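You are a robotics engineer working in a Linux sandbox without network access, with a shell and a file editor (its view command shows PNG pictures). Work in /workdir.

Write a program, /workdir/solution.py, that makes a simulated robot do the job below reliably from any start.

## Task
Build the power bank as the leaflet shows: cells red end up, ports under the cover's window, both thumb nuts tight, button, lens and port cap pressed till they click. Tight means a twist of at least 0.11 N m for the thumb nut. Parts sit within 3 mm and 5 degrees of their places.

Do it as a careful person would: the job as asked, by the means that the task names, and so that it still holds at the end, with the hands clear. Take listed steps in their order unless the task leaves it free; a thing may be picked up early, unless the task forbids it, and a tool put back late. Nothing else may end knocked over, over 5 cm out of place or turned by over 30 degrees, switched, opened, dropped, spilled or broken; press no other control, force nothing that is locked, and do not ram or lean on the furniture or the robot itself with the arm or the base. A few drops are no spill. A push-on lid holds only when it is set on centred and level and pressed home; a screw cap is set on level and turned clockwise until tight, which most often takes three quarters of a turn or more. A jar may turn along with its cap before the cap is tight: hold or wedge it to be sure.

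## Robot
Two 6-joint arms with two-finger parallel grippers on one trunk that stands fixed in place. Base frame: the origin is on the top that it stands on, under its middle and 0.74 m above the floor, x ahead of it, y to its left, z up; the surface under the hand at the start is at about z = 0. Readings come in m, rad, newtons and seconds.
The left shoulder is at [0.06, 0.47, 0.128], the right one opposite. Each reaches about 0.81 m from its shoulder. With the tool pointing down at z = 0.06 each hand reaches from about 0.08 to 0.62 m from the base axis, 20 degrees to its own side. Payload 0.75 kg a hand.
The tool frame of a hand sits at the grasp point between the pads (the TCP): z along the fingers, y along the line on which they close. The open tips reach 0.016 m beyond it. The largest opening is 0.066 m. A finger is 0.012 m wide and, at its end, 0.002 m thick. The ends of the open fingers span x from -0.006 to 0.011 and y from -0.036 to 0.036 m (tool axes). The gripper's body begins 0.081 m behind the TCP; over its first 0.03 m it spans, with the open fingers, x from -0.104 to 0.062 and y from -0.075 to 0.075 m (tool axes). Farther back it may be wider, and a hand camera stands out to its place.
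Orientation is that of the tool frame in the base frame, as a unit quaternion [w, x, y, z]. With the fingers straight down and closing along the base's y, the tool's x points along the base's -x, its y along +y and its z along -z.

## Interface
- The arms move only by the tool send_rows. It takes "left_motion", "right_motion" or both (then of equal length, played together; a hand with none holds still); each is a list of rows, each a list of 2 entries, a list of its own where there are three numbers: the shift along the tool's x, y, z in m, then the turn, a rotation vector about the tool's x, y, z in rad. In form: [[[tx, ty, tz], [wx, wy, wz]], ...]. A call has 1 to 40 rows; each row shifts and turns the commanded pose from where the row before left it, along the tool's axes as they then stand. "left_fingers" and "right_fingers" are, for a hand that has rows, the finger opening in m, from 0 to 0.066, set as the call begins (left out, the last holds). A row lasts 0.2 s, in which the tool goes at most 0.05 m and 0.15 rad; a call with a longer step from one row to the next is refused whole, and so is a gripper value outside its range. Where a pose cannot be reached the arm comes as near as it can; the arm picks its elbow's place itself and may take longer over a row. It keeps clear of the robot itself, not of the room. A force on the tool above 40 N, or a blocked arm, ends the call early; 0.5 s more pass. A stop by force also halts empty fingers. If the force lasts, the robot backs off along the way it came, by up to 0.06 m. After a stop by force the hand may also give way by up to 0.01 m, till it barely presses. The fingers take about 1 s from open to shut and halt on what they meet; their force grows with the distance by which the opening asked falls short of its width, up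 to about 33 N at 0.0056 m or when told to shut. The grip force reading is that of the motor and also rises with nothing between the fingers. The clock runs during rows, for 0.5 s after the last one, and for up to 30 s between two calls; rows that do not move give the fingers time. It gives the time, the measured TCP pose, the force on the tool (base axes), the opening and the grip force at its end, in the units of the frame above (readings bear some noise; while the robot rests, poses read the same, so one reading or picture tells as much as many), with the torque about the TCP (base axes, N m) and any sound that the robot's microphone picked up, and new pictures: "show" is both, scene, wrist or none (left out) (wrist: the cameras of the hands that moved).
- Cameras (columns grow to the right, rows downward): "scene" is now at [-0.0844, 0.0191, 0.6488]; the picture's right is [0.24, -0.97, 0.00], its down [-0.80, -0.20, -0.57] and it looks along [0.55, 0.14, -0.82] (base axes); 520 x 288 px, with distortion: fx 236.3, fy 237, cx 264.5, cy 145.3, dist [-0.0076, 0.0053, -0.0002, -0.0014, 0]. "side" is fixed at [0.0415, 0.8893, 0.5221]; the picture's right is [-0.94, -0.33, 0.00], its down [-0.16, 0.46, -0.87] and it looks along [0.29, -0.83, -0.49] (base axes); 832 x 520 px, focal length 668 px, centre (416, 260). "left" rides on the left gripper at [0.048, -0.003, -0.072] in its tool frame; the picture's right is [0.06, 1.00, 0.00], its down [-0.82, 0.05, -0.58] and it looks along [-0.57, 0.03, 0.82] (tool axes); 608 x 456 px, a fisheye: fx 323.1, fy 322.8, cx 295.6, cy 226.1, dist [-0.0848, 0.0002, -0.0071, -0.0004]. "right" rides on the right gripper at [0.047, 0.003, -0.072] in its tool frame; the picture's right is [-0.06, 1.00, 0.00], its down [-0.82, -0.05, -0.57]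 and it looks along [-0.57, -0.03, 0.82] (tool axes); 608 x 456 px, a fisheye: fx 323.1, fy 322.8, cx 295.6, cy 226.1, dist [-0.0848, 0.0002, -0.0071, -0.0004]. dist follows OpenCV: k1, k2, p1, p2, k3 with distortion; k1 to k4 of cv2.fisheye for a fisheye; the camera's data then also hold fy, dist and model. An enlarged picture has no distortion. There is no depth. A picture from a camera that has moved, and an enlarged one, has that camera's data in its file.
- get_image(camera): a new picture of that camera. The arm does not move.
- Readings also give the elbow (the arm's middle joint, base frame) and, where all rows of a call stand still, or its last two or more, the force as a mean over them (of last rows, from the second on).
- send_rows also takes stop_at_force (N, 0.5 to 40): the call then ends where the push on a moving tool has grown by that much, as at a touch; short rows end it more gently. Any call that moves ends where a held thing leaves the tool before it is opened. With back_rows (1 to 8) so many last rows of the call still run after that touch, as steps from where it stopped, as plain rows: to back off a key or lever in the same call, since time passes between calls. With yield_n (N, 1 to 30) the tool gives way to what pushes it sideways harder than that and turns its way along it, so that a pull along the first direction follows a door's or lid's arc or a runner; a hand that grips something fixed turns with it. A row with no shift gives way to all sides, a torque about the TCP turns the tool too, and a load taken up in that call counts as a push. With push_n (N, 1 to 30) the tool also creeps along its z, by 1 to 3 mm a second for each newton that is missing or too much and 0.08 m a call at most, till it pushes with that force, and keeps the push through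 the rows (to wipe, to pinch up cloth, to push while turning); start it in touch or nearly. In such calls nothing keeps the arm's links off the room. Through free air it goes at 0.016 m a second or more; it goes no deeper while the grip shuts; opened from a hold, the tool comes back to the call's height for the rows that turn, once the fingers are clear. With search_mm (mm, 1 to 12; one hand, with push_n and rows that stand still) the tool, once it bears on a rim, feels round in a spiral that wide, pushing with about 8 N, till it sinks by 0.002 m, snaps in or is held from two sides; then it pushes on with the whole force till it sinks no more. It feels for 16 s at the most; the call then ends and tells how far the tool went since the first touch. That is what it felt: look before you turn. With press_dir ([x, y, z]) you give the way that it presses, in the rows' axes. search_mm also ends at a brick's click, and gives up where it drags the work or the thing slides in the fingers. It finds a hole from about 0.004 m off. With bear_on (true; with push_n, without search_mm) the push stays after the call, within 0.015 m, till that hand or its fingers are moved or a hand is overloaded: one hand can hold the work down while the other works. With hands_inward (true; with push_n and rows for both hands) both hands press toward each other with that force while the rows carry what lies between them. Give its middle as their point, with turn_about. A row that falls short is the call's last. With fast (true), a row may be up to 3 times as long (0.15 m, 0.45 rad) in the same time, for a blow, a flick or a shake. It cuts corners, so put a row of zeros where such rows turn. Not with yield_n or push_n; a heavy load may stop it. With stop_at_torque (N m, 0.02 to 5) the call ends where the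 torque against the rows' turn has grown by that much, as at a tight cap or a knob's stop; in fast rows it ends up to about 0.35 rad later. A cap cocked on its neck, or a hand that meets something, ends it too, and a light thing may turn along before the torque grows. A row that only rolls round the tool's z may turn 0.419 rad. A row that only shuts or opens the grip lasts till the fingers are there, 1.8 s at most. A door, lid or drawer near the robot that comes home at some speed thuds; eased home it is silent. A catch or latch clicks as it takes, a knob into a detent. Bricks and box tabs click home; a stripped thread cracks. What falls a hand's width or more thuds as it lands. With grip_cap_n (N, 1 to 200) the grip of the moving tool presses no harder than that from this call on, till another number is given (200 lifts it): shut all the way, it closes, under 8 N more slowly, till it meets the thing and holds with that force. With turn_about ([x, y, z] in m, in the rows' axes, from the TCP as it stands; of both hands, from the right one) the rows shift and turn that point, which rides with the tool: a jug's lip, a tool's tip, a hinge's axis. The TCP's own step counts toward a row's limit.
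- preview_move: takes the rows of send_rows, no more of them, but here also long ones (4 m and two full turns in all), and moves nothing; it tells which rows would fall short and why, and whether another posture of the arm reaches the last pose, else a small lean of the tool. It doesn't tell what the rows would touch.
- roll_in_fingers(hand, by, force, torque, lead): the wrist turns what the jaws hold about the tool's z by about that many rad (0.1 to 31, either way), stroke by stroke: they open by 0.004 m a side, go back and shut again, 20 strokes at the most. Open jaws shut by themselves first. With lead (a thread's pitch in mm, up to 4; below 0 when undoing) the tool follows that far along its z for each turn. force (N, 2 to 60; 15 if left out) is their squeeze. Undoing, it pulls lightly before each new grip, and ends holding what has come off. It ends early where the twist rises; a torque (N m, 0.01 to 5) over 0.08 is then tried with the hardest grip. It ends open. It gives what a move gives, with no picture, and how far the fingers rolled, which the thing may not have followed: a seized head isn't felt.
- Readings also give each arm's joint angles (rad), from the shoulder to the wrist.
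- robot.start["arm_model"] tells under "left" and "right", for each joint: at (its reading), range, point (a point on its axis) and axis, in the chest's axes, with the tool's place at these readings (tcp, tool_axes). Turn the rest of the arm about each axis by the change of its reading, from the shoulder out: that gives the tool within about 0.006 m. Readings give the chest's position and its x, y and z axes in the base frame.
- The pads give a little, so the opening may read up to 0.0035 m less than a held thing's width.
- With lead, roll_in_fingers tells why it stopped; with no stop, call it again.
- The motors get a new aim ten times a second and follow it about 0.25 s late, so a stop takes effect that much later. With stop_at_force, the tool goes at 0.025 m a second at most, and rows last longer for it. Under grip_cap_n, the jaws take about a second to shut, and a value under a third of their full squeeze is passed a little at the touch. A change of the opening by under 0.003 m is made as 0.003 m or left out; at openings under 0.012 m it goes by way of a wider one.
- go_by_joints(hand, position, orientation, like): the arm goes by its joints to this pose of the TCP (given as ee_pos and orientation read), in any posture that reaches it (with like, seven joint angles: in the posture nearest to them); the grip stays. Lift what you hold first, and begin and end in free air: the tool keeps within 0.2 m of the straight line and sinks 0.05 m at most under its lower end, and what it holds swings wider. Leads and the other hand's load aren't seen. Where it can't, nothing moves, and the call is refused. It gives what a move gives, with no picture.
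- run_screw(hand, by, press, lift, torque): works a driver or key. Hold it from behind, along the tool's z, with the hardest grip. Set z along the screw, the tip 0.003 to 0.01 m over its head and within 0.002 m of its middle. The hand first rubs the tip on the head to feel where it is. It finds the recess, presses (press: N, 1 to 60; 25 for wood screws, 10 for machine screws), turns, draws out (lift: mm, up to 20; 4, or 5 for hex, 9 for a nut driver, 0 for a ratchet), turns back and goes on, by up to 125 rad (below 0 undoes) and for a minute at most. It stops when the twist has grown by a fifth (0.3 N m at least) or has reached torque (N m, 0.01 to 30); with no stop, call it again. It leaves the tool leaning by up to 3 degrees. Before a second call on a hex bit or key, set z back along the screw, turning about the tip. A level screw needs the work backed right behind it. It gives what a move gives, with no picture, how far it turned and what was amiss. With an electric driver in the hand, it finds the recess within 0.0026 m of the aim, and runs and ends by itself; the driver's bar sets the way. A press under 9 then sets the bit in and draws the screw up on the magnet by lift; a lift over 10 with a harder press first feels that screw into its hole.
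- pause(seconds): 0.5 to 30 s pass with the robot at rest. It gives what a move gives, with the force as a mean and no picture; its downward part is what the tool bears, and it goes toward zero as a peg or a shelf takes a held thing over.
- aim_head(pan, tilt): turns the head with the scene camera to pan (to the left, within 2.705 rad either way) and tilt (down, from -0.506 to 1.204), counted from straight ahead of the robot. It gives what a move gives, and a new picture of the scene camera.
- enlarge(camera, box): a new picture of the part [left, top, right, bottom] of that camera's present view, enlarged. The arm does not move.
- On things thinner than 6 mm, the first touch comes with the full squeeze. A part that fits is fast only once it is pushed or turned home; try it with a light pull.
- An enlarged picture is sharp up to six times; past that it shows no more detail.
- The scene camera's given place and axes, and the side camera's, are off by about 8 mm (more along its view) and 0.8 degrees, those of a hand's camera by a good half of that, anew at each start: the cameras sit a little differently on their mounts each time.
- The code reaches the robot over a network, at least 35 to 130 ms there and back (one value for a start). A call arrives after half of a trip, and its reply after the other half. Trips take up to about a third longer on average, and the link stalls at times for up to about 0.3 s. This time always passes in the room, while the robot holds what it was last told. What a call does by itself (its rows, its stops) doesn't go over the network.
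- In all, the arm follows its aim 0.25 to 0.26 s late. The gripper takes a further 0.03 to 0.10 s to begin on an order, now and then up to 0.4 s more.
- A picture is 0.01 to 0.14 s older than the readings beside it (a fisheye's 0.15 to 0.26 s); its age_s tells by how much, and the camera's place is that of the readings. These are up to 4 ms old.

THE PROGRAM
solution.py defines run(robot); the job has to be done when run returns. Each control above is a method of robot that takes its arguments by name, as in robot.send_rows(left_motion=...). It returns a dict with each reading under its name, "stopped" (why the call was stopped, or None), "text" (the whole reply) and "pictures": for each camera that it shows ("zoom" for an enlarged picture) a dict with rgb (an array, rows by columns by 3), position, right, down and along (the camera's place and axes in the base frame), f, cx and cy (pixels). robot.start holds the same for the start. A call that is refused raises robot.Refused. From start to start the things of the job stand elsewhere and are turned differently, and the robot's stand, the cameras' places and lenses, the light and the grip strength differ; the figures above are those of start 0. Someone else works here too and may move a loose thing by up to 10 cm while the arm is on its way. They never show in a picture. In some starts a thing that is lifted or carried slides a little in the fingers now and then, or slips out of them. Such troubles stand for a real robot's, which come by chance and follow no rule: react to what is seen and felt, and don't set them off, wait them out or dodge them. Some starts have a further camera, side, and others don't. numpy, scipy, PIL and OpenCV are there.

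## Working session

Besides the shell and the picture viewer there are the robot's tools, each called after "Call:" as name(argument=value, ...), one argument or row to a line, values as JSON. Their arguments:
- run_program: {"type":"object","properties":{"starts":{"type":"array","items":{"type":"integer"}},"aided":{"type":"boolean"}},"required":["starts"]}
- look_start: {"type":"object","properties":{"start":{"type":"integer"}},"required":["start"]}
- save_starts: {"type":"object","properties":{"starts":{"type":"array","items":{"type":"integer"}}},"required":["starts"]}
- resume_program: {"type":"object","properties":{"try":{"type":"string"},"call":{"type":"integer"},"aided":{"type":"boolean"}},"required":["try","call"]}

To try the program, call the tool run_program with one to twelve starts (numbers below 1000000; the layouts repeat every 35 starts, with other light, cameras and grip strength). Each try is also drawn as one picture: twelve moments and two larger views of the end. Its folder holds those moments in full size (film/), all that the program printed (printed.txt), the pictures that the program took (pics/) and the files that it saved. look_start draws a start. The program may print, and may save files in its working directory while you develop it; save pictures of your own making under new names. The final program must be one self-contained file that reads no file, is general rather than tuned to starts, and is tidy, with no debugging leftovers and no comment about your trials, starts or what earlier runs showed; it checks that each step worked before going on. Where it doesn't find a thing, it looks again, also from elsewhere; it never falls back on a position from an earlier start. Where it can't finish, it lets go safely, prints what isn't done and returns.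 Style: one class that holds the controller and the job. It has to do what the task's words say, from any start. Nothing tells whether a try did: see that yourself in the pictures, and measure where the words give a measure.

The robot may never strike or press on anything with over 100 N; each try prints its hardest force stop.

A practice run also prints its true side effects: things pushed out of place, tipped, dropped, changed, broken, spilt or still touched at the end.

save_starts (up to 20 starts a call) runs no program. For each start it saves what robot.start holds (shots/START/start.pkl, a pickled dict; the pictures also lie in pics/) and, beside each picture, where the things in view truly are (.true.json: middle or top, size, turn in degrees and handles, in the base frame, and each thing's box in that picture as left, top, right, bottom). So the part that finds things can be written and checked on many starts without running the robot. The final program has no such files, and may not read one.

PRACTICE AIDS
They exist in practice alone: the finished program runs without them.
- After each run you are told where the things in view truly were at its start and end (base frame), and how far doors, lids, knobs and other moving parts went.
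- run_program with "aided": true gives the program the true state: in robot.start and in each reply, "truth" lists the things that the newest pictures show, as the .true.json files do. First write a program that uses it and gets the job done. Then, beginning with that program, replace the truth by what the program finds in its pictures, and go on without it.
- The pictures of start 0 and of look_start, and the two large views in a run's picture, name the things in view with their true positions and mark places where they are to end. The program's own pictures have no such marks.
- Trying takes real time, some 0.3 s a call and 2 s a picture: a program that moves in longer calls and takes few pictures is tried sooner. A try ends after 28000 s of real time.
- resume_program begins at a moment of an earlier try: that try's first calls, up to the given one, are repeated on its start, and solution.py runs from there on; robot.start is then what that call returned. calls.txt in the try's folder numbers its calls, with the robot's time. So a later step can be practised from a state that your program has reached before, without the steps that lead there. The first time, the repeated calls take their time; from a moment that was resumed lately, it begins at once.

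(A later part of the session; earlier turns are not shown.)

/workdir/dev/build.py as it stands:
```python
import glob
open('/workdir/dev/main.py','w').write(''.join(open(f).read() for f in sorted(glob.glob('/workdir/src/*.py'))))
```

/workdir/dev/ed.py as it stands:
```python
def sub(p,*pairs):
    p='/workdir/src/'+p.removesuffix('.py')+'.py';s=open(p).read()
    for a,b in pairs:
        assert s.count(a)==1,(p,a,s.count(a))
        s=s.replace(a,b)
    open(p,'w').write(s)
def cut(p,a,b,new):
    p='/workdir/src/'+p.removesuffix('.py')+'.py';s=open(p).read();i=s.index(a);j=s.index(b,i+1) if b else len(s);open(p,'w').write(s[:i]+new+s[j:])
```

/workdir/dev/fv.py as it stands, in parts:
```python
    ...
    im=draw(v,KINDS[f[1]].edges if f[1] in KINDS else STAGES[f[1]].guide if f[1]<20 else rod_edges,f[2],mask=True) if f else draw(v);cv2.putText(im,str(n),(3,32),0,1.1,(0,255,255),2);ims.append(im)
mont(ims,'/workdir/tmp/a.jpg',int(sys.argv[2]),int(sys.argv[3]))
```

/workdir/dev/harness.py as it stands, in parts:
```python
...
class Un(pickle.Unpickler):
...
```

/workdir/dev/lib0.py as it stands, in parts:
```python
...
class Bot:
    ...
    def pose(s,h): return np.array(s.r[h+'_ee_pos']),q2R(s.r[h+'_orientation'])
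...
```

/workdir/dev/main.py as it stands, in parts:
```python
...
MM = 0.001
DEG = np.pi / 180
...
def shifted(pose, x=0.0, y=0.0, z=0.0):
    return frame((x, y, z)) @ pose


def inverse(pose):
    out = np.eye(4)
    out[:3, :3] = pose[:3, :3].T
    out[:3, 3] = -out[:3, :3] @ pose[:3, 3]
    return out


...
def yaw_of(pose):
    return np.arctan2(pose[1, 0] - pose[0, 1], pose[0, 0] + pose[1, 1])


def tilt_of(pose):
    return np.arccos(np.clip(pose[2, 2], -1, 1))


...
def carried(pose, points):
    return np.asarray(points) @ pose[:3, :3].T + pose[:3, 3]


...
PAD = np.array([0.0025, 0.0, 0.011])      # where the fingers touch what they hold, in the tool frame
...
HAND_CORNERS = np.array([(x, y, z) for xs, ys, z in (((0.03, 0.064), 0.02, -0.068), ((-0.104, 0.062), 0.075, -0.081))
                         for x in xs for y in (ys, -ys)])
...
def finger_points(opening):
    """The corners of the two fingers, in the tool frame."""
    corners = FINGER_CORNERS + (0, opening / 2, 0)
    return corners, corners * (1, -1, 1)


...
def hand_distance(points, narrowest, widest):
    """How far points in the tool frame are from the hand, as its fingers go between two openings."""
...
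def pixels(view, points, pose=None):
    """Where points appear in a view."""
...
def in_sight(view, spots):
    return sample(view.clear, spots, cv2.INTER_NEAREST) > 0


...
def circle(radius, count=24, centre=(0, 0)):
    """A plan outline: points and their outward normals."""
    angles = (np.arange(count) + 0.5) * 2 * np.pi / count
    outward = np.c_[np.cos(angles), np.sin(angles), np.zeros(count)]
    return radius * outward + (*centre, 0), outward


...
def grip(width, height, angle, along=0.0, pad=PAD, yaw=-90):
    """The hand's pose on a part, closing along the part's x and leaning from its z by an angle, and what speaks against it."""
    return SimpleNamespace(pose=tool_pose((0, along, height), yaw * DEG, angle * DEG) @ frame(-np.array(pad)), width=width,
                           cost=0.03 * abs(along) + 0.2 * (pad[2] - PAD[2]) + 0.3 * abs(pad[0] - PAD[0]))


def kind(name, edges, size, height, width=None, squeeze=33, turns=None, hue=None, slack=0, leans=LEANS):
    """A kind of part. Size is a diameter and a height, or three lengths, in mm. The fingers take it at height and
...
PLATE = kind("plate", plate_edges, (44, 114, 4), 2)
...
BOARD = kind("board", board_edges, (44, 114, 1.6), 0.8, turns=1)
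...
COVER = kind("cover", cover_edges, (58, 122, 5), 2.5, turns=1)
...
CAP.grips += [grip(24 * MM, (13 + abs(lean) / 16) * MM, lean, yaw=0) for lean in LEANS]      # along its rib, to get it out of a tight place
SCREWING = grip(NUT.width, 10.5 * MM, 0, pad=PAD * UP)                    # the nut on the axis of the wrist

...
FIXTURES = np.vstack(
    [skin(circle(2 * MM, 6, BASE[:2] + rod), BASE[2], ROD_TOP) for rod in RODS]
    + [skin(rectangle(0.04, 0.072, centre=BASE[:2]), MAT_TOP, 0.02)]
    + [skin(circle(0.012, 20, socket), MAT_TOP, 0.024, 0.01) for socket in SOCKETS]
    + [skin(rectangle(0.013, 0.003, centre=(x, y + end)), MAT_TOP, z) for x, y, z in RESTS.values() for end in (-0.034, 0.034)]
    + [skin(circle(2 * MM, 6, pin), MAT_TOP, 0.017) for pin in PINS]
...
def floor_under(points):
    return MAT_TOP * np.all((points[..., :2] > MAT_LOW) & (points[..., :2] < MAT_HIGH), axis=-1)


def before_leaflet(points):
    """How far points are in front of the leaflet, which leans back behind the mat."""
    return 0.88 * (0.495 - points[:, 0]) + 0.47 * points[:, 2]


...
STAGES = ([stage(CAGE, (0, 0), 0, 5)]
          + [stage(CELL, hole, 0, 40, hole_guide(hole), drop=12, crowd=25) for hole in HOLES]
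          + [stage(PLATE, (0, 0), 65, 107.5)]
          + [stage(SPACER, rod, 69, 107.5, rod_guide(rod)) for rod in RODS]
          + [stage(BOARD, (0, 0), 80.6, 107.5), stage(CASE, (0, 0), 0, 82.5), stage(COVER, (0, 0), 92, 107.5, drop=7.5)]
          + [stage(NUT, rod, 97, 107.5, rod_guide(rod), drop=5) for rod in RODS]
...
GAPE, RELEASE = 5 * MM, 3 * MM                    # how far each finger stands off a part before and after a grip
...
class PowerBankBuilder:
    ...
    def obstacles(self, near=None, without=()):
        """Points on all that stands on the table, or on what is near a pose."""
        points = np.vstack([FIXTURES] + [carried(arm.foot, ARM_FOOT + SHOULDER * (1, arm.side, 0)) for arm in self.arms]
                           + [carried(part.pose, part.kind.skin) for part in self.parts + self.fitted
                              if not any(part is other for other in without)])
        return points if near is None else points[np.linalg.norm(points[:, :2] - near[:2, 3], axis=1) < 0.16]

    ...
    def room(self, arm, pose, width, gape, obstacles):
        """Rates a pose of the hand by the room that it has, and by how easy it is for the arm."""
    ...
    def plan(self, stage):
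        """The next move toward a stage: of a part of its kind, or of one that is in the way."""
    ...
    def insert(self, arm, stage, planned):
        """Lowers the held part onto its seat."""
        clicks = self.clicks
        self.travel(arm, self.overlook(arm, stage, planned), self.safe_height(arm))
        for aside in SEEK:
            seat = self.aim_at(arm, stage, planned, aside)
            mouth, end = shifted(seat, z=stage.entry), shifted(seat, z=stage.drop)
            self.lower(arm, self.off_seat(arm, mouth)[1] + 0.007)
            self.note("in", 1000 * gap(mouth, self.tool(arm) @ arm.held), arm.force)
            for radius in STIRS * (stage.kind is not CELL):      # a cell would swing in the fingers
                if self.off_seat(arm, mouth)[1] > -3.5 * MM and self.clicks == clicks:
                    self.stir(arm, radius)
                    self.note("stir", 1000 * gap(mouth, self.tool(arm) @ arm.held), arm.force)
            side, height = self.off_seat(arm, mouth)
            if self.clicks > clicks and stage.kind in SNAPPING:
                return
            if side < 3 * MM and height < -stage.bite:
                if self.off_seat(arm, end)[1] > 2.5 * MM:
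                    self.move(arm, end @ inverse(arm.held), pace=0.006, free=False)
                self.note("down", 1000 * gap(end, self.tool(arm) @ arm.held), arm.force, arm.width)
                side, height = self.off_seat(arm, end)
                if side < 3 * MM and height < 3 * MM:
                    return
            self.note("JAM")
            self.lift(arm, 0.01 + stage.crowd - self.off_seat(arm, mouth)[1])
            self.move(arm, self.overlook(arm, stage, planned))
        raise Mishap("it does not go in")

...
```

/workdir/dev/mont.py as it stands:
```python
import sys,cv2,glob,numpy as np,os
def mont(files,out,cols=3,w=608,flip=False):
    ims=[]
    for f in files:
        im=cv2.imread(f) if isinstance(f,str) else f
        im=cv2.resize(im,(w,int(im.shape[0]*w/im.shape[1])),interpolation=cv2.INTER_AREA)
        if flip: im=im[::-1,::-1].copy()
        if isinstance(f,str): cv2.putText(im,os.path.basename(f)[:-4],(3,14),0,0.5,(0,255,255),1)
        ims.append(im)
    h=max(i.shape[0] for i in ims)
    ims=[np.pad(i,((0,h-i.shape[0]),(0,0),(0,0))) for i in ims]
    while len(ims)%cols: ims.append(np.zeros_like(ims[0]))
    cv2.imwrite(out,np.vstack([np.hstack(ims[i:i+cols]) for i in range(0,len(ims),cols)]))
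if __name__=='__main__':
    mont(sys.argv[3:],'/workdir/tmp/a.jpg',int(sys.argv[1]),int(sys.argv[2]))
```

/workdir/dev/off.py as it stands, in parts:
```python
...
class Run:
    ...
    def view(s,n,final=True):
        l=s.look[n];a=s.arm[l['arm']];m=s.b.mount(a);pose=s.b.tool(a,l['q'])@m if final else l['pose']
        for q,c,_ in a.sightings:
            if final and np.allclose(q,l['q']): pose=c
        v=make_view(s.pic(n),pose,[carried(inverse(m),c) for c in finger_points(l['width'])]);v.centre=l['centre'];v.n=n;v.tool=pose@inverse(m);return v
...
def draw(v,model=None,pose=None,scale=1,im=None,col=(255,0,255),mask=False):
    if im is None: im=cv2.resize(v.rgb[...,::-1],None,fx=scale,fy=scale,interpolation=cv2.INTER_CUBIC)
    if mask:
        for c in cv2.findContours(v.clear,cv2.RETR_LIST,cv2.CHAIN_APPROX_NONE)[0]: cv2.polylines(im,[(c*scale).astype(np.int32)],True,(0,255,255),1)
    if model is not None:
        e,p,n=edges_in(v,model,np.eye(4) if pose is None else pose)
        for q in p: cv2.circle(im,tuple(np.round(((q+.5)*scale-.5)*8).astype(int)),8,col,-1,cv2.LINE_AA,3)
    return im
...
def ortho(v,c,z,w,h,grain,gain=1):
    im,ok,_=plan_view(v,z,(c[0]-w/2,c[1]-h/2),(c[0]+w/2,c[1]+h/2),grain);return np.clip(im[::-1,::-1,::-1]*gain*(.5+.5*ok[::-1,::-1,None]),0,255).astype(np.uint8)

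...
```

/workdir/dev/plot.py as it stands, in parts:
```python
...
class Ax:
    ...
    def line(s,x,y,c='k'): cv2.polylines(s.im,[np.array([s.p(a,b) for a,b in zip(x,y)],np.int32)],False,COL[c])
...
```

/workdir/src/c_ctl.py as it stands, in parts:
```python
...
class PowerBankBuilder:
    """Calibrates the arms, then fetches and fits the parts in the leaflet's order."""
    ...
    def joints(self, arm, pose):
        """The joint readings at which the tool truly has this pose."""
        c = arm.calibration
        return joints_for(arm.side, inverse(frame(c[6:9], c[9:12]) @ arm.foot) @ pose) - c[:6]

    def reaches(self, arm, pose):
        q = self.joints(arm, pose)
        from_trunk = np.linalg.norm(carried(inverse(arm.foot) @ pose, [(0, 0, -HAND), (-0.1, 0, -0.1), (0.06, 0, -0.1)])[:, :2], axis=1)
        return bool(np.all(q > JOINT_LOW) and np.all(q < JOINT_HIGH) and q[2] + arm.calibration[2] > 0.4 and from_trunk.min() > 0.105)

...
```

```bash
cd /workdir && cat > tmp/e1.py <<'E'
import sys;sys.path.insert(0,'/workdir/dev')
from ed import *
sub('f_hand',('if side < 3 * MM and height < 3 * MM:','if side < 4 * MM and height < 3 * MM:'))
sub('b_kit',('''SCREWING = ''','''for flat in (PLATE, BOARD, COVER):                                        # by the very tips, if it lies off its rests
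    flat.grips += [grip(flat.width, 0.4 * flat.height, 0, pad=(PAD[0], 0, 0.0162 - 0.4 * flat.height), yaw=yaw) for yaw in (-90, 90)]
SCREWING = '''))
E
python3 tmp/e1.py && python3 dev/build.py && cd dev && python3 t20.py 0 7 && grep -h "roll" ../runs/044_start56/log.txt | tail -32 | cut -c1-130
```

```text
0 o0.00 13s r:spacer>(360,-70) 2.1 a0 t0/0 | r:thumb >(291,9) 3.7 a40 t2/26
7 o0.00 16s r:spacer>(269,10) 1.8 a58 t32/44 | r:thumb >(290,10) 5.0 a0 t0/0
720 roll -2.30 [308.95 221.38 136.77] [-0.9  1.5  0.2] [0.02, -0.04, 0.0] 0.0166
722 roll 2.68 [308.82 220.97 137.05] [ 0.9 -0.7  0.7] [0.09, 0.14, -0.01] 0.0246
728 roll -2.29 [308.26 221.22 135.4 ] [1.3 0.3 0.5] [-0.03, 0.04, 0.05] 0.0168
730 roll 2.68 [307.61 220.78 135.34] [-0.9  0.9 -1.5] [-0.01, -0.02, -0.02] 0.0237
733 roll -2.29 [308.07 221.14 135.12] [-2.   1.6  0.6] [-0.02, -0.08, 0.03] 0.0166
735 roll 2.68 [308.05 221.23 135.19] [ 1.2 -0.2  0.2] [0.08, 0.21, -0.01] 0.0235
738 roll -0.38 [308.   221.16 135.16] [ 2.2 -1.6 -0.2] [0.08, 0.06, -0.1] 0.0166
739 roll -0.41 [308.02 221.18 135.16] [-0.4  0.9  0.5] [0.08, 0.09, 0.16] 0.0166
740 roll -0.47 [308.02 221.17 135.16] [-1.2 -0.6  0.5] [0.13, 0.0, 0.21] 0.0166
741 roll -0.53 [308.   221.15 135.08] [ 2.  -2.2  2.1] [0.18, 0.06, 0.21] 0.0166
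742 roll -0.59 [307.98 221.3  135.05] [ 1.6 -3.5  1.5] [0.18, 0.07, 0.25] 0.0166
810 roll -2.29 [306.68 119.04 136.68] [-1.4  2.4 -0.2] [-0.28, -0.14, 0.08] 0.0168
812 roll 2.68 [306.68 119.07 137.03] [ 0.6  0.  -1.8] [0.11, 0.01, -0.03] 0.0237
815 roll -2.29 [306.53 119.04 136.59] [-2.8  4.1 -0.5] [-0.32, -0.2, 0.06] 0.0166
817 roll 2.69 [306.71 119.06 136.87] [ 0.8  1.1 -2.2] [-0.11, -0.12, -0.05] 0.0237
820 roll -2.30 [306.46 119.23 136.53] [-2.2  2.4  0.1] [-0.05, -0.04, 0.06] 0.0168
822 roll 2.69 [306.63 119.21 136.82] [ 1.3 -2.6 -0.2] [0.11, 0.04, -0.01] 0.0237
825 roll -2.29 [306.42 119.   136.34] [ 5.3 -7.9  1.7] [0.35, 0.25, 0.05] 0.0166
827 roll 2.69 [306.55 119.1  136.73] [ 0.3  0.3 -1.4] [-0.03, -0.06, -0.02] 0.0246
830 roll -2.29 [306.06 119.36 136.6 ] [-2.9  3.7  0. ] [-0.18, -0.13, 0.09] 0.0168
832 roll 2.68 [306.26 119.61 136.78] [ 2.4 -1.6  1.3] [0.24, 0.07, -0.02] 0.0237
838 roll -2.30 [308.06 118.9  135.87] [ 3.8 -6.8  0.4] [0.36, 0.16, 0.04] 0.0166
840 roll 2.69 [307.31 119.54 136.02] [-0.8 -0.1 -1.9] [-0.02, -0.06, -0.01] 0.0246
843 roll -2.29 [306.86 119.19 135.9 ] [ 2.8 -4.2 -0.4] [0.2, 0.08, 0.07] 0.0168
845 roll 2.69 [307.2  119.54 135.85] [ 3.5 -3.6  1.1] [0.11, 0.2, 0.01] 0.0237
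848 roll -0.26 [306.72 119.53 136.13] [-0.5 -0.6  0.5] [0.1, 0.15, -0.13] 0.0166
849 roll -0.29 [306.71 119.55 136.03] [-1.2  2.1  0. ] [-0.24, -0.02, 0.19] 0.0166
850 roll -0.35 [306.67 119.51 135.96] [ 0.4 -0.1  0.5] [-0.14, -0.01, 0.17] 0.0166
851 roll -0.41 [306.75 119.54 135.98] [-5.1  6.2 -0.4] [-0.33, -0.15, 0.19] 0.0166
852 roll -0.47 [306.75 119.61 135.89] [-1.2  2.7  0. ] [-0.12, 0.05, 0.22] 0.0166
853 roll -0.53 [306.77 119.54 135.9 ] [-3.7  4.4  0.2] [-0.13, 0.03, 0.21] 0.0166
854 roll -0.59 [306.73 119.55 135.78] [ 1.8 -2.2 -0.1] [0.1, 0.18, 0.25] 0.0166
```

Call:
run_program(
  starts=[70,71,42,45,50,51,58,60],
)

```text
start 70: the program ran to its end; ended at 1683 s after 1019 calls; force stops 0; side effects: none; picture: runs/045_start70/film.png
truly, at the start (base frame, m): cell cage middle [0.456, 0.183, 0.028], turned -122.0 degrees; cell middle [0.264, 0.478, 0.041], turned 172.0 degrees; cell middle [0.248, 0.39, 0.041], turned -90.0 degrees; cell middle [0.248, 0.34, 0.041], turned -90.0 degrees; cell middle [0.248, 0.29, 0.041], turned -90.0 degrees; cell middle [0.3, 0.44, 0.041], turned -90.0 degrees; cell middle [0.3, 0.39, 0.041], turned -90.0 degrees; cell middle [0.3, 0.34, 0.041], turned -90.0 degrees; cell middle [0.3, 0.29, 0.041], turned -90.0 degrees; contact plate middle [0.251, 0.01, 0.022], turned -90.0 degrees; spacer middle [0.325, -0.149, 0.006], turned -97.0 degrees; spacer middle [0.215, -0.084, 0.014], turned 175.0 degrees; charger board middle [0.331, 0.01, 0.026], turned -90.0 degrees; orange case middle [0.413, 0.405, 0.054], turned -90.0 degrees; top cover middle [0.418, 0.01, 0.026], turned -90.0 degrees; thumb nut middle [0.241, -0.149, 0.009], turned -64.0 degrees
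truly, at the end (base frame, m): cell cage middle [0.308, 0.171, 0.036], turned -91.0 degrees; cell middle [0.318, 0.16, 0.048], turned 78.0 degrees; cell middle [0.298, 0.14, 0.048], turned -86.0 degrees; cell middle [0.298, 0.161, 0.048], turned -103.0 degrees; cell middle [0.298, 0.203, 0.048], turned 10.0 degrees; cell middle [0.319, 0.181, 0.048], turned -172.0 degrees; cell middle [0.318, 0.139, 0.048], turned 169.0 degrees; cell middle [0.319, 0.202, 0.048], turned -118.0 degrees; cell middle [0.298, 0.181, 0.048], turned 10.0 degrees; contact plate middle [0.308, 0.171, 0.083], turned -90.0 degrees; spacer middle [0.308, 0.119, 0.091], turned -40.0 degrees; spacer middle [0.309, 0.222, 0.091], turned -39.0 degrees; charger board middle [0.308, 0.17, 0.103], turned -91.0 degrees; orange case middle [0.308, 0.171, 0.062], turned -90.0 degrees; top cover middle [0.308, 0.171, 0.113], turned -91.0 degrees; thumb nut middle [0.307, 0.119, 0.119], turned -125.0 degrees
531 stage 11 JAM
The power bank is built.
fitted 20 cpu 85.9 clock 1682 calls 1019

start 71: the program ran to its end; ended at 1556 s after 966 calls; force stops 0; side effects: none; picture: runs/045_start71/film.png
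truly, at the start (base frame, m): cell cage middle [0.454, 0.25, 0.028], turned 118.0 degrees; cell middle [0.229, 0.468, 0.041], turned -143.0 degrees; cell middle [0.248, 0.39, 0.041], turned -90.0 degrees; cell middle [0.248, 0.34, 0.041], turned -90.0 degrees; cell middle [0.248, 0.29, 0.041], turned -90.0 degrees; cell middle [0.3, 0.44, 0.041], turned -90.0 degrees; cell middle [0.3, 0.39, 0.041], turned -90.0 degrees; cell middle [0.3, 0.34, 0.041], turned -90.0 degrees; cell middle [0.3, 0.29, 0.041], turned -90.0 degrees; contact plate middle [0.251, 0.01, 0.022], turned -90.0 degrees; spacer middle [0.212, -0.12, 0.014], turned 58.0 degrees; spacer middle [0.26, -0.106, 0.014], turned -40.0 degrees; charger board middle [0.331, 0.01, 0.026], turned -90.0 degrees; orange case middle [0.413, 0.405, 0.054], turned -90.0 degrees; top cover middle [0.418, 0.01, 0.026], turned -90.0 degrees; thumb nut middle [0.308, -0.15, 0.007], turned -61.0 degrees
truly, at the end (base frame, m): cell cage middle [0.308, 0.169, 0.036], turned -90.0 degrees; cell middle [0.319, 0.159, 0.048], turned 129.0 degrees; cell middle [0.319, 0.137, 0.048], turned 173.0 degrees; cell middle [0.297, 0.137, 0.048], turned -86.0 degrees; cell middle [0.298, 0.201, 0.048], turned 3.0 degrees; cell middle [0.318, 0.201, 0.048], turned 11.0 degrees; cell middle [0.297, 0.159, 0.048], turned -123.0 degrees; cell middle [0.298, 0.18, 0.048], turned -95.0 degrees; cell middle [0.318, 0.18, 0.048], turned -144.0 degrees; contact plate middle [0.308, 0.169, 0.083], turned -90.0 degrees; spacer middle [0.308, 0.117, 0.091], turned 43.0 degrees; spacer middle [0.308, 0.221, 0.091], turned 127.0 degrees; charger board middle [0.307, 0.17, 0.103], turned -90.0 degrees; orange case middle [0.308, 0.169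, 0.062], turned -90.0 degrees; top cover middle [0.307, 0.169, 0.113], turned -90.0 degrees; thumb nut middle [0.308, 0.221, 0.119], turned -124.0 degrees
679 stage 16 MISHAP it is not to be seen
The power bank is built.
fitted 20 cpu 52.2 clock 1556 calls 966

start 42: the program ran to its end; ended at 1661 s after 1018 calls; force stops 1, the hardest at 40 N; side effects: none; picture: runs/045_start42/film.png
truly, at the start (base frame, m): cell cage middle [0.442, 0.265, 0.028], turned -77.0 degrees; cell middle [0.278, 0.477, 0.041], turned -171.0 degrees; cell middle [0.248, 0.39, 0.041], turned -90.0 degrees; cell middle [0.248, 0.34, 0.041], turned -90.0 degrees; cell middle [0.248, 0.29, 0.041], turned -90.0 degrees; cell middle [0.3, 0.44, 0.041], turned -90.0 degrees; cell middle [0.3, 0.39, 0.041], turned -90.0 degrees; cell middle [0.3, 0.34, 0.041], turned -90.0 degrees; cell middle [0.321, 0.285, 0.041], turned -159.0 degrees; contact plate middle [0.251, 0.01, 0.022], turned -90.0 degrees; spacer middle [0.24, -0.15, 0.006], turned 0.0 degrees; spacer middle [0.312, -0.12, 0.014], turned -170.0 degrees; charger board middle [0.331, 0.01, 0.026], turned -90.0 degrees; orange case middle [0.413, 0.405, 0.054], turned -90.0 degrees; top cover middle [0.418, 0.01, 0.026], turned -90.0 degrees; thumb nut middle [0.254, -0.074, 0.015], turned 11.0 degrees
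truly, at the end (base frame, m): cell cage middle [0.308, 0.17, 0.036], turned -91.0 degrees; cell middle [0.296, 0.139, 0.048], turned 156.0 degrees; cell middle [0.319, 0.181, 0.048], turned -171.0 degrees; cell middle [0.319, 0.201, 0.048], turned 31.0 degrees; cell middle [0.297, 0.181, 0.048], turned -83.0 degrees; cell middle [0.297, 0.16, 0.048], turned -133.0 degrees; cell middle [0.319, 0.159, 0.048], turned -165.0 degrees; cell middle [0.297, 0.202, 0.048], turned -12.0 degrees; cell middle [0.318, 0.138, 0.048], turned 116.0 degrees; contact plate middle [0.308, 0.17, 0.083], turned -91.0 degrees; spacer middle [0.307, 0.118, 0.091], turned 44.0 degrees; spacer middle [0.309, 0.222, 0.091], turned -5.0 degrees; charger board middle [0.307, 0.17, 0.103], turned -91.0 degrees; orange case middle [0.308, 0.17, 0.062], turned -91.0 degrees; top cover middle [0.308, 0.17, 0.113], turned -91.0 degrees; thumb nut middle [0.309, 0.222, 0.119], turned -14.0 degrees
The power bank is built.
fitted 20 cpu 63.6 clock 1661 calls 1018

start 45: the program ran to its end; ended at 1671 s after 1007 calls; force stops 0; side effects: none; picture: runs/045_start45/film.png
truly, at the start (base frame, m): cell cage middle [0.425, 0.313, 0.028], turned 38.0 degrees; cell middle [0.21, 0.522, 0.041], turned 124.0 degrees; cell middle [0.248, 0.44, 0.041], turned -90.0 degrees; cell middle [0.248, 0.39, 0.041], turned -90.0 degrees; cell middle [0.248, 0.34, 0.041], turned -90.0 degrees; cell middle [0.275, 0.488, 0.041], turned 136.0 degrees; cell middle [0.3, 0.44, 0.041], turned -90.0 degrees; cell middle [0.3, 0.39, 0.041], turned -90.0 degrees; cell middle [0.3, 0.34, 0.041], turned -90.0 degrees; contact plate middle [0.251, 0.06, 0.022], turned -90.0 degrees; spacer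 middle [0.33, -0.1, 0.006], turned -122.0 degrees; spacer middle [0.305, -0.053, 0.014], turned -59.0 degrees; charger board middle [0.331, 0.06, 0.026], turned -90.0 degrees; orange case middle [0.413, 0.455, 0.054], turned -90.0 degrees; top cover middle [0.418, 0.06, 0.026], turned -90.0 degrees; thumb nut middle [0.224, -0.103, 0.009], turned -2.0 degrees
truly, at the end (base frame, m): cell cage middle [0.308, 0.22, 0.036], turned 89.0 degrees; cell middle [0.298, 0.253, 0.048], turned 33.0 degrees; cell middle [0.318, 0.188, 0.048], turned 162.0 degrees; cell middle [0.319, 0.231, 0.048], turned -162.0 degrees; cell middle [0.319, 0.252, 0.048], turned -117.0 degrees; cell middle [0.319, 0.209, 0.048], turned 44.0 degrees; cell middle [0.297, 0.188, 0.048], turned -124.0 degrees; cell middle [0.297, 0.21, 0.048], turned -125.0 degrees; cell middle [0.298, 0.231, 0.048], turned -88.0 degrees; contact plate middle [0.308, 0.22, 0.083], turned -91.0 degrees; spacer middle [0.307, 0.168, 0.091], turned -167.0 degrees; spacer middle [0.309, 0.272, 0.091], turned 42.0 degrees; charger board middle [0.308, 0.221, 0.103], turned -91.0 degrees; orange case middle [0.308, 0.22, 0.062], turned -91.0 degrees; top cover middle [0.308, 0.22, 0.113], turned -91.0 degrees; thumb nut middle [0.307, 0.168, 0.119], turned 172.0 degrees
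297 stage 4 JAM
312 stage 4 JAM
324 stage 4 JAM
The power bank is built.
fitted 20 cpu 68.8 clock 1671 calls 1007

start 50: the program ran to its end; ended at 1634 s after 1112 calls; force stops 0; side effects: none; picture: runs/045_start50/film.png
truly, at the start (base frame, m): cell cage middle [0.418, 0.27, 0.028], turned -90.0 degrees; cell middle [0.234, 0.466, 0.041], turned 139.0 degrees; cell middle [0.248, 0.39, 0.041], turned -90.0 degrees; cell middle [0.248, 0.34, 0.041], turned -90.0 degrees; cell middle [0.248, 0.29, 0.041], turned -90.0 degrees; cell middle [0.279, 0.45, 0.041], turned -11.0 degrees; cell middle [0.3, 0.39, 0.041], turned -90.0 degrees; cell middle [0.3, 0.34, 0.041], turned -90.0 degrees; cell middle [0.303, 0.264, 0.041], turned -20.0 degrees; contact plate middle [0.251, 0.01, 0.022], turned -90.0 degrees; spacer middle [0.322, -0.125, 0.014], turned 106.0 degrees; spacer middle [0.239, -0.137, 0.014], turned 13.0 degrees; charger board middle [0.331, 0.01, 0.026], turned -90.0 degrees; orange case middle [0.413, 0.405, 0.054], turned -90.0 degrees; top cover middle [0.418, 0.01, 0.026], turned -90.0 degrees; thumb nut middle [0.274, -0.103, 0.015], turned 134.0 degrees
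truly, at the end (base frame, m): cell cage middle [0.308, 0.17, 0.036], turned -91.0 degrees; cell middle [0.318, 0.138, 0.048], turned 25.0 degrees; cell middle [0.319, 0.202, 0.048], turned -120.0 degrees; cell middle [0.297, 0.16, 0.048], turned -103.0 degrees; cell middle [0.318, 0.159, 0.048], turned -128.0 degrees; cell middle [0.318, 0.181, 0.048], turned -102.0 degrees; cell middle [0.297, 0.181, 0.048], turned -3.0 degrees; cell middle [0.298, 0.202, 0.048], turned 2.0 degrees; cell middle [0.297, 0.139, 0.048], turned -10.0 degrees; contact plate middle [0.308, 0.171, 0.083], turned -91.0 degrees; spacer middle [0.309, 0.222, 0.091], turned -106.0 degrees; spacer middle [0.307, 0.119, 0.091], turned 12.0 degrees; charger board middle [0.308, 0.17, 0.103], turned -91.0 degrees; orange case middle [0.307, 0.17, 0.062], turned -91.0 degrees; top cover middle [0.307, 0.17, 0.113], turned -91.0 degrees; thumb nut middle [0.309, 0.222, 0.119], turned 95.0 degrees
824 stage 17 MISHAP there is no room for the fingers
861 stage 17 MISHAP there is no room for the fingers
945 stage 17 MISHAP there is no room for the fingers
1028 stage 17 MISHAP there is no room for the fingers
1111 stage 17 MISHAP there is no room for the fingers
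Stopped: button: there is no room for the fingers. Not fitted: button, lens, port cap
fitted 17 cpu 73.3 clock 1634 calls 1112

start 51: the program ran to its end; ended at 1965 s after 1152 calls; force stops 0; side effects: none; picture: runs/045_start51/film.png
truly, at the start (base frame, m): cell cage middle [0.418, 0.22, 0.028], turned -90.0 degrees; cell middle [0.248, 0.39, 0.041], turned -90.0 degrees; cell middle [0.248, 0.34, 0.041], turned -90.0 degrees; cell middle [0.248, 0.29, 0.041], turned -90.0 degrees; cell middle [0.248, 0.24, 0.041], turned -90.0 degrees; cell middle [0.3, 0.39, 0.041], turned -90.0 degrees; cell middle [0.331, 0.342, 0.041], turned 171.0 degrees; cell middle [0.3, 0.29, 0.041], turned -90.0 degrees; cell middle [0.331, 0.206, 0.041], turned -63.0 degrees; contact plate middle [0.251, -0.04, 0.022], turned -90.0 degrees; spacer middle [0.262, -0.163, 0.014], turned 37.0 degrees; spacer middle [0.2, -0.086, 0.006], turned 147.0 degrees; charger board middle [0.331, -0.04, 0.026], turned -90.0 degrees; orange case middle [0.413, 0.355, 0.054], turned -90.0 degrees; top cover middle [0.418, -0.04, 0.026], turned -90.0 degrees; thumb nut middle [0.318, -0.183, 0.015], turned -35.0 degrees
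truly, at the end (base frame, m): cell cage middle [0.308, 0.119, 0.036], turned -91.0 degrees; cell middle [0.297, 0.088, 0.048], turned -87.0 degrees; cell middle [0.298, 0.109, 0.048], turned -99.0 degrees; cell middle [0.319, 0.13, 0.048], turned -134.0 degrees; cell middle [0.319, 0.151, 0.048], turned -139.0 degrees; cell middle [0.319, 0.109, 0.048], turned 100.0 degrees; cell middle [0.298, 0.13, 0.048], turned 5.0 degrees; cell middle [0.297, 0.151, 0.048], turned 71.0 degrees; contact plate middle [0.308, 0.119, 0.083], turned -91.0 degrees; spacer middle [0.309, 0.171, 0.091], turned 121.0 degrees; spacer middle [0.307, 0.067, 0.091], turned -170.0 degrees; charger board middle [0.308, 0.12, 0.103], turned -91.0 degrees; orange case middle [0.308, 0.12, 0.062], turned -91.0 degrees; top cover middle [0.308, 0.119, 0.113], turned -91.0 degrees; thumb nut middle [0.307, 0.067, 0.119], turned -29.0 degrees; thumb nut middle [0.309, 0.171, 0.119], turned -129.0 degrees
The power bank is built.
fitted 20 cpu 133.4 clock 1965 calls 1152

start 58: the program ran to its end; ended at 1664 s after 1045 calls; force stops 0; side effects: none; picture: runs/045_start58/film.png
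truly, at the start (base frame, m): cell cage middle [0.418, 0.27, 0.028], turned -90.0 degrees; cell middle [0.267, 0.472, 0.041], turned 168.0 degrees; cell middle [0.248, 0.39, 0.041], turned -90.0 degrees; cell middle [0.248, 0.34, 0.041], turned -90.0 degrees; cell middle [0.248, 0.29, 0.041], turned -90.0 degrees; cell middle [0.3, 0.44, 0.041], turned -90.0 degrees; cell middle [0.3, 0.39, 0.041], turned -90.0 degrees; cell middle [0.3, 0.34, 0.041], turned -90.0 degrees; cell middle [0.3, 0.29, 0.041], turned -90.0 degrees; contact plate middle [0.251, 0.01, 0.022], turned -90.0 degrees; spacer middle [0.249, -0.116, 0.014], turned 3.0 degrees; spacer middle [0.299, -0.153, 0.006], turned 111.0 degrees; charger board middle [0.331, 0.01, 0.026], turned -90.0 degrees; orange case middle [0.427, 0.388, 0.054], turned -17.0 degrees; top cover middle [0.418, 0.01, 0.026], turned -90.0 degrees; thumb nut middle [0.328, -0.117, 0.015], turned 9.0 degrees
truly, at the end (base frame, m): cell cage middle [0.309, 0.169, 0.036], turned -90.0 degrees; cell middle [0.319, 0.18, 0.048], turned 77.0 degrees; cell middle [0.319, 0.158, 0.048], turned -168.0 degrees; cell middle [0.319, 0.201, 0.048], turned -118.0 degrees; cell middle [0.298, 0.159, 0.048], turned -100.0 degrees; cell middle [0.319, 0.137, 0.048], turned 162.0 degrees; cell middle [0.297, 0.138, 0.048], turned -101.0 degrees; cell middle [0.298, 0.18, 0.048], turned -86.0 degrees; cell middle [0.298, 0.201, 0.048], turned 7.0 degrees; contact plate middle [0.308, 0.17, 0.083], turned -91.0 degrees; spacer middle [0.309, 0.221, 0.091], turned 157.0 degrees; spacer middle [0.308, 0.117, 0.091], turned 65.0 degrees; charger board middle [0.309, 0.169, 0.103], turned -91.0 degrees; orange case middle [0.309, 0.169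, 0.062], turned -90.0 degrees; top cover middle [0.308, 0.169, 0.113], turned -90.0 degrees; thumb nut middle [0.309, 0.221, 0.119], turned -23.0 degrees
198 stage 1 MISHAP it slipped out of the fingers
The power bank is built.
fitted 20 cpu 66.5 clock 1664 calls 1045

start 60: the program ran to its end; ended at 1576 s after 999 calls; force stops 0; side effects: none; picture: runs/045_start60/film.png
truly, at the start (base frame, m): cell cage middle [0.457, 0.296, 0.028], turned 69.0 degrees; cell middle [0.238, 0.467, 0.041], turned -166.0 degrees; cell middle [0.248, 0.39, 0.041], turned -90.0 degrees; cell middle [0.248, 0.34, 0.041], turned -90.0 degrees; cell middle [0.248, 0.29, 0.041], turned -90.0 degrees; cell middle [0.3, 0.44, 0.041], turned -90.0 degrees; cell middle [0.3, 0.39, 0.041], turned -90.0 degrees; cell middle [0.3, 0.34, 0.041], turned -90.0 degrees; cell middle [0.331, 0.28, 0.041], turned 69.0 degrees; contact plate middle [0.251, 0.01, 0.022], turned -90.0 degrees; spacer middle [0.28, -0.118, 0.014], turned 4.0 degrees; spacer middle [0.227, -0.109, 0.014], turned 138.0 degrees; charger board middle [0.331, 0.01, 0.026], turned -90.0 degrees; orange case middle [0.388, 0.39, 0.054], turned 179.0 degrees; top cover middle [0.418, 0.01, 0.026], turned -90.0 degrees; thumb nut middle [0.227, -0.072, 0.015], turned -155.0 degrees
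truly, at the end (base frame, m): cell cage middle [0.308, 0.169, 0.036], turned 89.0 degrees; cell middle [0.318, 0.159, 0.048], turned 101.0 degrees; cell middle [0.318, 0.138, 0.048], turned 167.0 degrees; cell middle [0.319, 0.201, 0.048], turned -121.0 degrees; cell middle [0.318, 0.18, 0.048], turned -123.0 degrees; cell middle [0.297, 0.159, 0.048], turned -125.0 degrees; cell middle [0.297, 0.201, 0.048], turned -20.0 degrees; cell middle [0.297, 0.18, 0.048], turned -133.0 degrees; cell middle [0.297, 0.138, 0.048], turned 81.0 degrees; contact plate middle [0.308, 0.17, 0.083], turned -91.0 degrees; spacer middle [0.309, 0.221, 0.091], turned 161.0 degrees; spacer middle [0.307, 0.117, 0.091], turned 156.0 degrees; charger board middle [0.308, 0.17, 0.103], turned -91.0 degrees; orange case middle [0.308, 0.169, 0.062], turned 89.0 degrees; top cover middle [0.308, 0.17, 0.113], turned -91.0 degrees; thumb nut middle [0.309, 0.221, 0.119], turned -125.0 degrees
919 stage 19 MISHAP it is no longer where it was seen
The power bank is built.
fitted 20 cpu 49.5 clock 1576 calls 999
```

```bash
cd /workdir; cat > dev/show.sh <<'E'
awk -v a=$2 -v b=$3 '$1+0>=a && $1+0<=b' /workdir/runs/$1/log.txt | grep -v -E "${5:-nudge|level|line }" | cut -c1-${4:-200}
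E
chmod +x dev/show.sh; dev/show.sh 045_start50 820 862 260 nudge; grep -m1 survey runs/045_start50/log.txt | cut -c300-; echo; dev/show.sh 045_start45 280 340 160 'nudge|level'; grep -E "PLAN" runs/045_start51/log.txt | grep shift | cut -c1-140
```

```text
824 stack [ -1.03  -0.17  -0.14   0.     0.01 -22.85] 0.94 184
824 inspect thumb nut [-0.49  1.12  1.16 -5.54 10.51 16.99] 1.0
824   level [np.float64(-999.5)]
824   level [np.float64(-3.1)]
824 MISHAP there is no room for the fingers
861 survey port cap 447 122 16 y111 t0; button 487 -146 6 y-132 t0; lens 370 105 14 y98 t0
861   level [np.float64(-999.5)]
861   level [np.float64(-3.1)]
861 MISHAP there is no room for the fingers
cell 234 466 40 y56 t0; port cap 447 122 16 y111 t0; button 487 -146 6 y-132 t0; lens 370 105 14 y98 t0; thumb nut 381 -92 14 y-164 t0; thumb nut 274 -104 14 y-46 t0; spacer 239 -138 14 y121 t0; spacer 322 -125 14 y0 t180

281 line 0 [ 1.66 -1.04 -0.  ] -0.4
282 line 1 [-0.16  1.91  0.01] -0.2
283 line 2 [ 0.01 -1.04  0.03] 0.0
284 at grip [-0.9  -0.43 -0.28  4.68  0.8  -6.39]
285 shut 0.0169 33.5 [-0.88 -0.54  0.3   4.49  4.08 -5.27]
290 held cell [  1.13   0.28   0.22  -2.48 -19.59  -0.09] 0.96 from plan [  1.12   0.52   0.51 -11.89 -15.77  -0.  ]
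291 stack [ 0.07 -0.15  0.1   0.   -0.    1.36] 0.84 25
293 line 0 [0.47 0.77 0.  ] -1.1
295 line 0 [-0.06  1.35 -0.01] -0.1
296 line 1 [-0.16 -0.41  0.01] -0.1
297 in [ 0.97 -0.98  0.72 -1.13 -0.66  2.2 ] [-6.8  6.7 11.8]
297 JAM
302 held cell [-0.83 -0.17 -0.38  1.54 16.69  0.12] 0.96 from plan [ 0.33  0.78  0.12 -2.18 -2.1  -0.01]
303 stack [ 0.44 -0.06  0.09  0.   -0.   -0.22] 0.76 21
305 line 0 [-0.49  0.2  -0.01] -0.8
307 line 0 [0.96 1.96 0.01] -0.1
308 line 1 [ 0.1  -0.91  0.03] 0.2
309 line 2 [ 0.33 -1.12  0.05] 0.3
310 line 3 [-0.5   0.65  0.03] 0.4
311 line 4 [ 0.61 -0.32  0.01] 0.6
312 in [ 2.1  -0.54  0.33 -0.13 -0.88  0.29] [-6.4  6.3 13. ]
312 JAM
317 held cell [-0.05  0.08  0.08  0.82  0.02 -0.  ] 0.94 from plan [ 0.32  0.88  0.19 -1.46 -2.49 -0.01]
318 stack [ 0.41 -0.14  0.09  0.   -0.   -0.16] 0.82 22
320 line 0 [0.18 0.65 0.01] -1.8
322 line 0 [0.49 0.72 0.  ] -1.1
323 line 1 [-0.12  0.53  0.01] -0.8
324 in [ 2.37 -0.01  0.04 -3.98 -2.69 -0.41] [-6.9  5.5 12.7]
324 JAM
329 held cell [-0.05 -0.01  0.01 -0.1   0.73 -0.  ] 0.94 from plan [ 0.27  0.89  0.2  -1.18 -1.81 -0.01]
330 stack [ 0.23 -0.01  0.1   0.   -0.    0.85] 0.85 26
332 line 0 [ 0.58  0.38 -0.  ] -0.9
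334 line 0 [-0.59  0.31 -0.01] -0.8
335 line 1 [ 0.   -0.08 -0.  ] -0.6
336 in [-1.74  0.94 -7.07 15.32  8.22 -0.08] [-4.2  3.8  1.4]
337 down [ 0.07  0.68 -1.81  5.03  2.93  0.34] [ 2.1 -1.3  5. ] 0.0169
465 PLAN right spacer shift 4.9 alpha 0 [ 261.81 -113.36    8.  ] [270.  10.   8.] tilts 0 0
517 PLAN right spacer shift -0.1 alpha 0 [199.71 -35.8    0.  ] [270.  10.   8.] tilts 0 0
646 PLAN right thumb nut shift 4.4 alpha 0 [418.87 -91.41   8.  ] [290.  10.   8.] tilts 0 0
760 PLAN right thumb nut shift 4.3 alpha 8 [ 317.79 -133.58    8.  ] [290.  10.   8.] tilts 8 8
894 PLAN right button shift 0.0 alpha 90 [ 439.97 -154.31    6.42] [163.   115.2    6.42] tilts 0 0
926 PLAN left button shift 1.4 alpha 90 [154.22 106.75   6.42] [160.   176.     6.42] tilts 0 0
953 PLAN left button shift 1.9 alpha 58 [160.69 163.53   6.42] [360.   411.45   9.55] tilts 32 44
981 PLAN left button shift 1.0 alpha 135 [359.26 411.15  20.  ] [420.   426.    14.42] tilts 45 45
1011 PLAN left button shift 2.6 alpha 58 [420.68 424.36  14.42] [361.45 350.     9.55] tilts 32 44
```

```bash
cd /workdir/dev && cat > t46.py <<'E'
from off import *
r=Run(sys.argv[1]);c=np.array([float(x) for x in sys.argv[2:5]])/1000;a,b=int(sys.argv[5]),int(sys.argv[6])
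ims=[]
for l in r.looks:
    if a<=l['n']<=b and l['box'] is None:
        v=r.view(l['n'],False);p=pixels(v,c[None])[0]
        if in_sight(v,p[None,None])[0,0] and np.linalg.norm(v.pose[:3,3]-c)<.33:
            im=draw(v,scale=3);near=FIXTURES[np.linalg.norm(FIXTURES-c,axis=1)<.09]
            if len(sys.argv)>7:
              for q in pixels(v,near): cv2.circle(im,tuple(np.round(q*3+1).astype(int)),1,(255,0,255),-1)
            im=cv2.getRectSubPix(im,(420,420),tuple(map(float,p*3)));cv2.putText(im,str(l['n']),(3,22),0,.8,(0,255,255),2);ims.append((np.linalg.norm(v.pose[:3,3]-c),im))
mont([im for d,im in sorted(ims,key=lambda e:e[0])[:6]],'/workdir/tmp/a.jpg',3,420)
E
python3 t46.py 045_start50 487 -146 6 824 945 f
```

```text
(no output)
```

View /workdir/tmp/a.jpg

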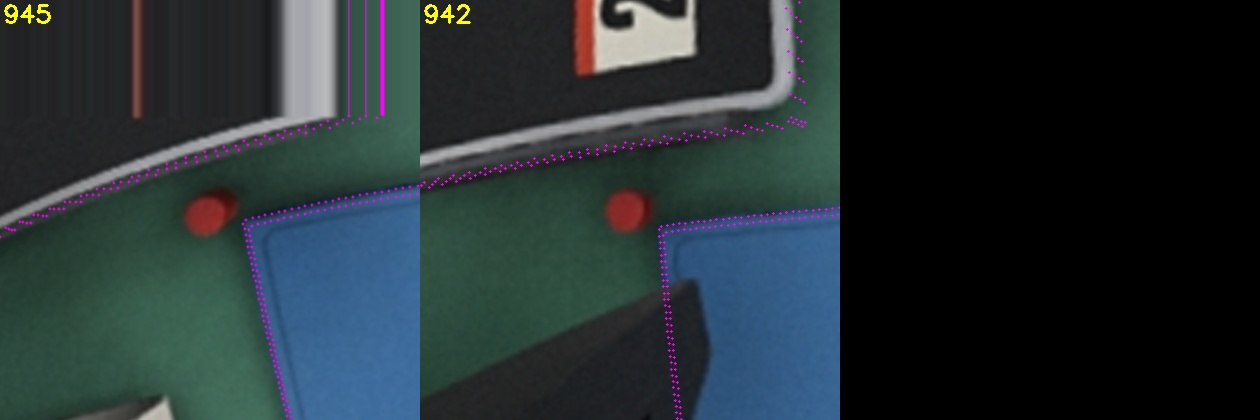

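```bash
cd /workdir/dev && cat > t47.py <<'E'
from off import *
n,d=Un(open(f'/workdir/runs/{sys.argv[1]}/ck_{sys.argv[2]}.pkl','rb')).load();b=PowerBankBuilder.__new__(PowerBankBuilder);b.__dict__.update(d);b.note=print
st=STAGES[len(b.fitted)];p=[p for p in b.parts if p.kind is st.kind][0];print(1000*p.pose[:3,3])
ob=b.obstacles(p.pose,[p]);out=[]
for a in b.arms:
 for g in p.kind.grips:
  for each in p.pose@p.kind.alike:
    T=each@g.pose
    if b.reaches(a,T):
        q=b.joints(a,T)+a.calibration[:6];w=g.width+2*GAPE;c=carried(T,np.vstack([*finger_points(w),HAND_CORNERS]))
        out.append((1000*b.room(a,T,g.width,GAPE,ob),a.side,180-tilt_of(T)/DEG,yaw_of(each)/DEG,b.reaches(a,shifted(T,z=.04)),1000*(c[:,2]-floor_under(c)).min(),1000*before_leaflet(c).min(),1000*hand_distance(carried(inverse(T),ob),g.width,w).min(),1000*hand_distance(carried(inverse(T),ob),g.width,w-.004).min(),*q))
print('room side lean yaw up floor leaflet hand hand3 q')
for o in sorted(out)[::-1][:10]: print(np.array(o))
t=time.time()
try: pl=b.plan(st);print(pl.arm.name,pl.rating*1000,pl.end[:3,3],time.time()-t)
except Mishap as m: print(m)
E
python3 t47.py 045_start50 17
```

```text
[ 487.03 -145.62    0.  ]
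room side lean yaw up floor leaflet hand hand3 q
[  -3.35   -1.     24.   -116.89    1.      1.13   -2.25   -1.38    0.29    0.79    0.66    1.34   -0.46    1.05   -1.66]
[-3.46 -1.   24.   78.11  1.    1.13  0.19 -2.42 -0.58  0.76  0.6   1.45 -0.44  0.9   1.23]
[  -3.56   -1.     24.   -101.89    1.      1.13    0.19   -2.42   -0.58    0.77    0.59    1.46   -0.45    0.89   -1.9 ]
[  -3.57   -1.     16.   -116.89    1.      1.28   -2.73   -2.19   -2.16    0.74    0.67    1.28   -0.29    1.1    -1.8 ]
[  -3.98   -1.     16.   -101.89    1.      1.28   -0.26   -3.11   -1.28    0.73    0.63    1.37   -0.27    0.99   -2.07]
[  -4.65   -1.      8.   -101.89    1.      1.58   -0.55   -4.05   -2.69    0.68    0.68    1.25   -0.12    1.12   -2.2 ]
[  -4.91   -1.     24.   -131.89    1.      1.13   -3.84    0.23    0.23    0.8     0.74    1.2    -0.45    1.22   -1.44]
[  -5.44   -1.     16.   -131.89    1.      1.28   -4.64   -2.25   -1.01    0.75    0.73    1.18   -0.29    1.22   -1.55]
[  -5.49   -1.     24.   -146.89    1.      1.13   -4.47    1.01    1.01    0.79    0.82    1.03   -0.41    1.39   -1.25]
[ -5.72  -1.     8.   -86.89   1.     1.58   1.22  -5.09  -3.25   0.67   0.66   1.29  -0.09   1.08  -2.48]
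  level [np.float64(-999.5)]
  level [np.float64(-3.1)]
there is no room for the fingers
```

```bash
cd /workdir/dev && cat > t48.py <<'E'
from off import *
ims=[]
for name in sys.argv[1:]:
    r=Run(name);ns=[l['n'] for l in r.looks if l['box'] is None and l['n']<175];vs=[r.view(n,True) for n in ns]
    im=ortho(vs,(.46,.17),0.0,.36,.96,.00075)
    for y in np.arange(-.3,.65,.1):
        x=int((.17+.48-y)/.00075);cv2.line(im,(x,0),(x,12),(0,255,255));cv2.putText(im,'%.1f'%y,(x,24),0,.4,(0,255,255))
    for xx in (.4,.5,.6):
        yy=int((.46+.18-xx)/.00075);cv2.line(im,(0,yy),(1280,yy),(0,255,255));cv2.putText(im,'%.1f'%xx,(0,yy),0,.4,(0,255,255))
    ims.append(im[:400])
cv2.imwrite('/workdir/tmp/a.jpg',np.vstack(ims))
E
python3 t48.py 045_start50 045_start51 044_start59
```

```text
Traceback (most recent call last):
  File "/workdir/dev/t48.py", line 5, in <module>
    im=ortho(vs,(.46,.17),0.0,.36,.96,.00075)
  File "/workdir/dev/off.py", line 34, in ortho
    im,ok,_=plan_view(v,z,(c[0]-w/2,c[1]-h/2),(c[0]+w/2,c[1]+h/2),grain);return np.clip(im[::-1,::-1,::-1]*gain*(.5+.5*ok[::-1,::-1,None]),0,255).astype(np.uint8)
            ~~~~~~~~~^^^^^^^^^^^^^^^^^^^^^^^^^^^^^^^^^^^^^^^^^^^^^^^^^^^
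  File "/workdir/dev/off.py", line 32, in plan_view
    p=grid(lo,hi,g,z);return (*mosaic([v],p),p)
                               ~~~~~~^^^^^^^
  File "/workdir/dev/main.py", line 414, in mosaic
    spots, ray = pixels(view, places), view.pose[:3, 3] - places
                 ~~~~~~^^^^^^^^^^^^^^
  File "/workdir/dev/main.py", line 193, in pixels
    local = carried(inverse(view.pose if pose is None else pose), points)
                            ^^^^^^^^^
AttributeError: 'list' object has no attribute 'pose'
```

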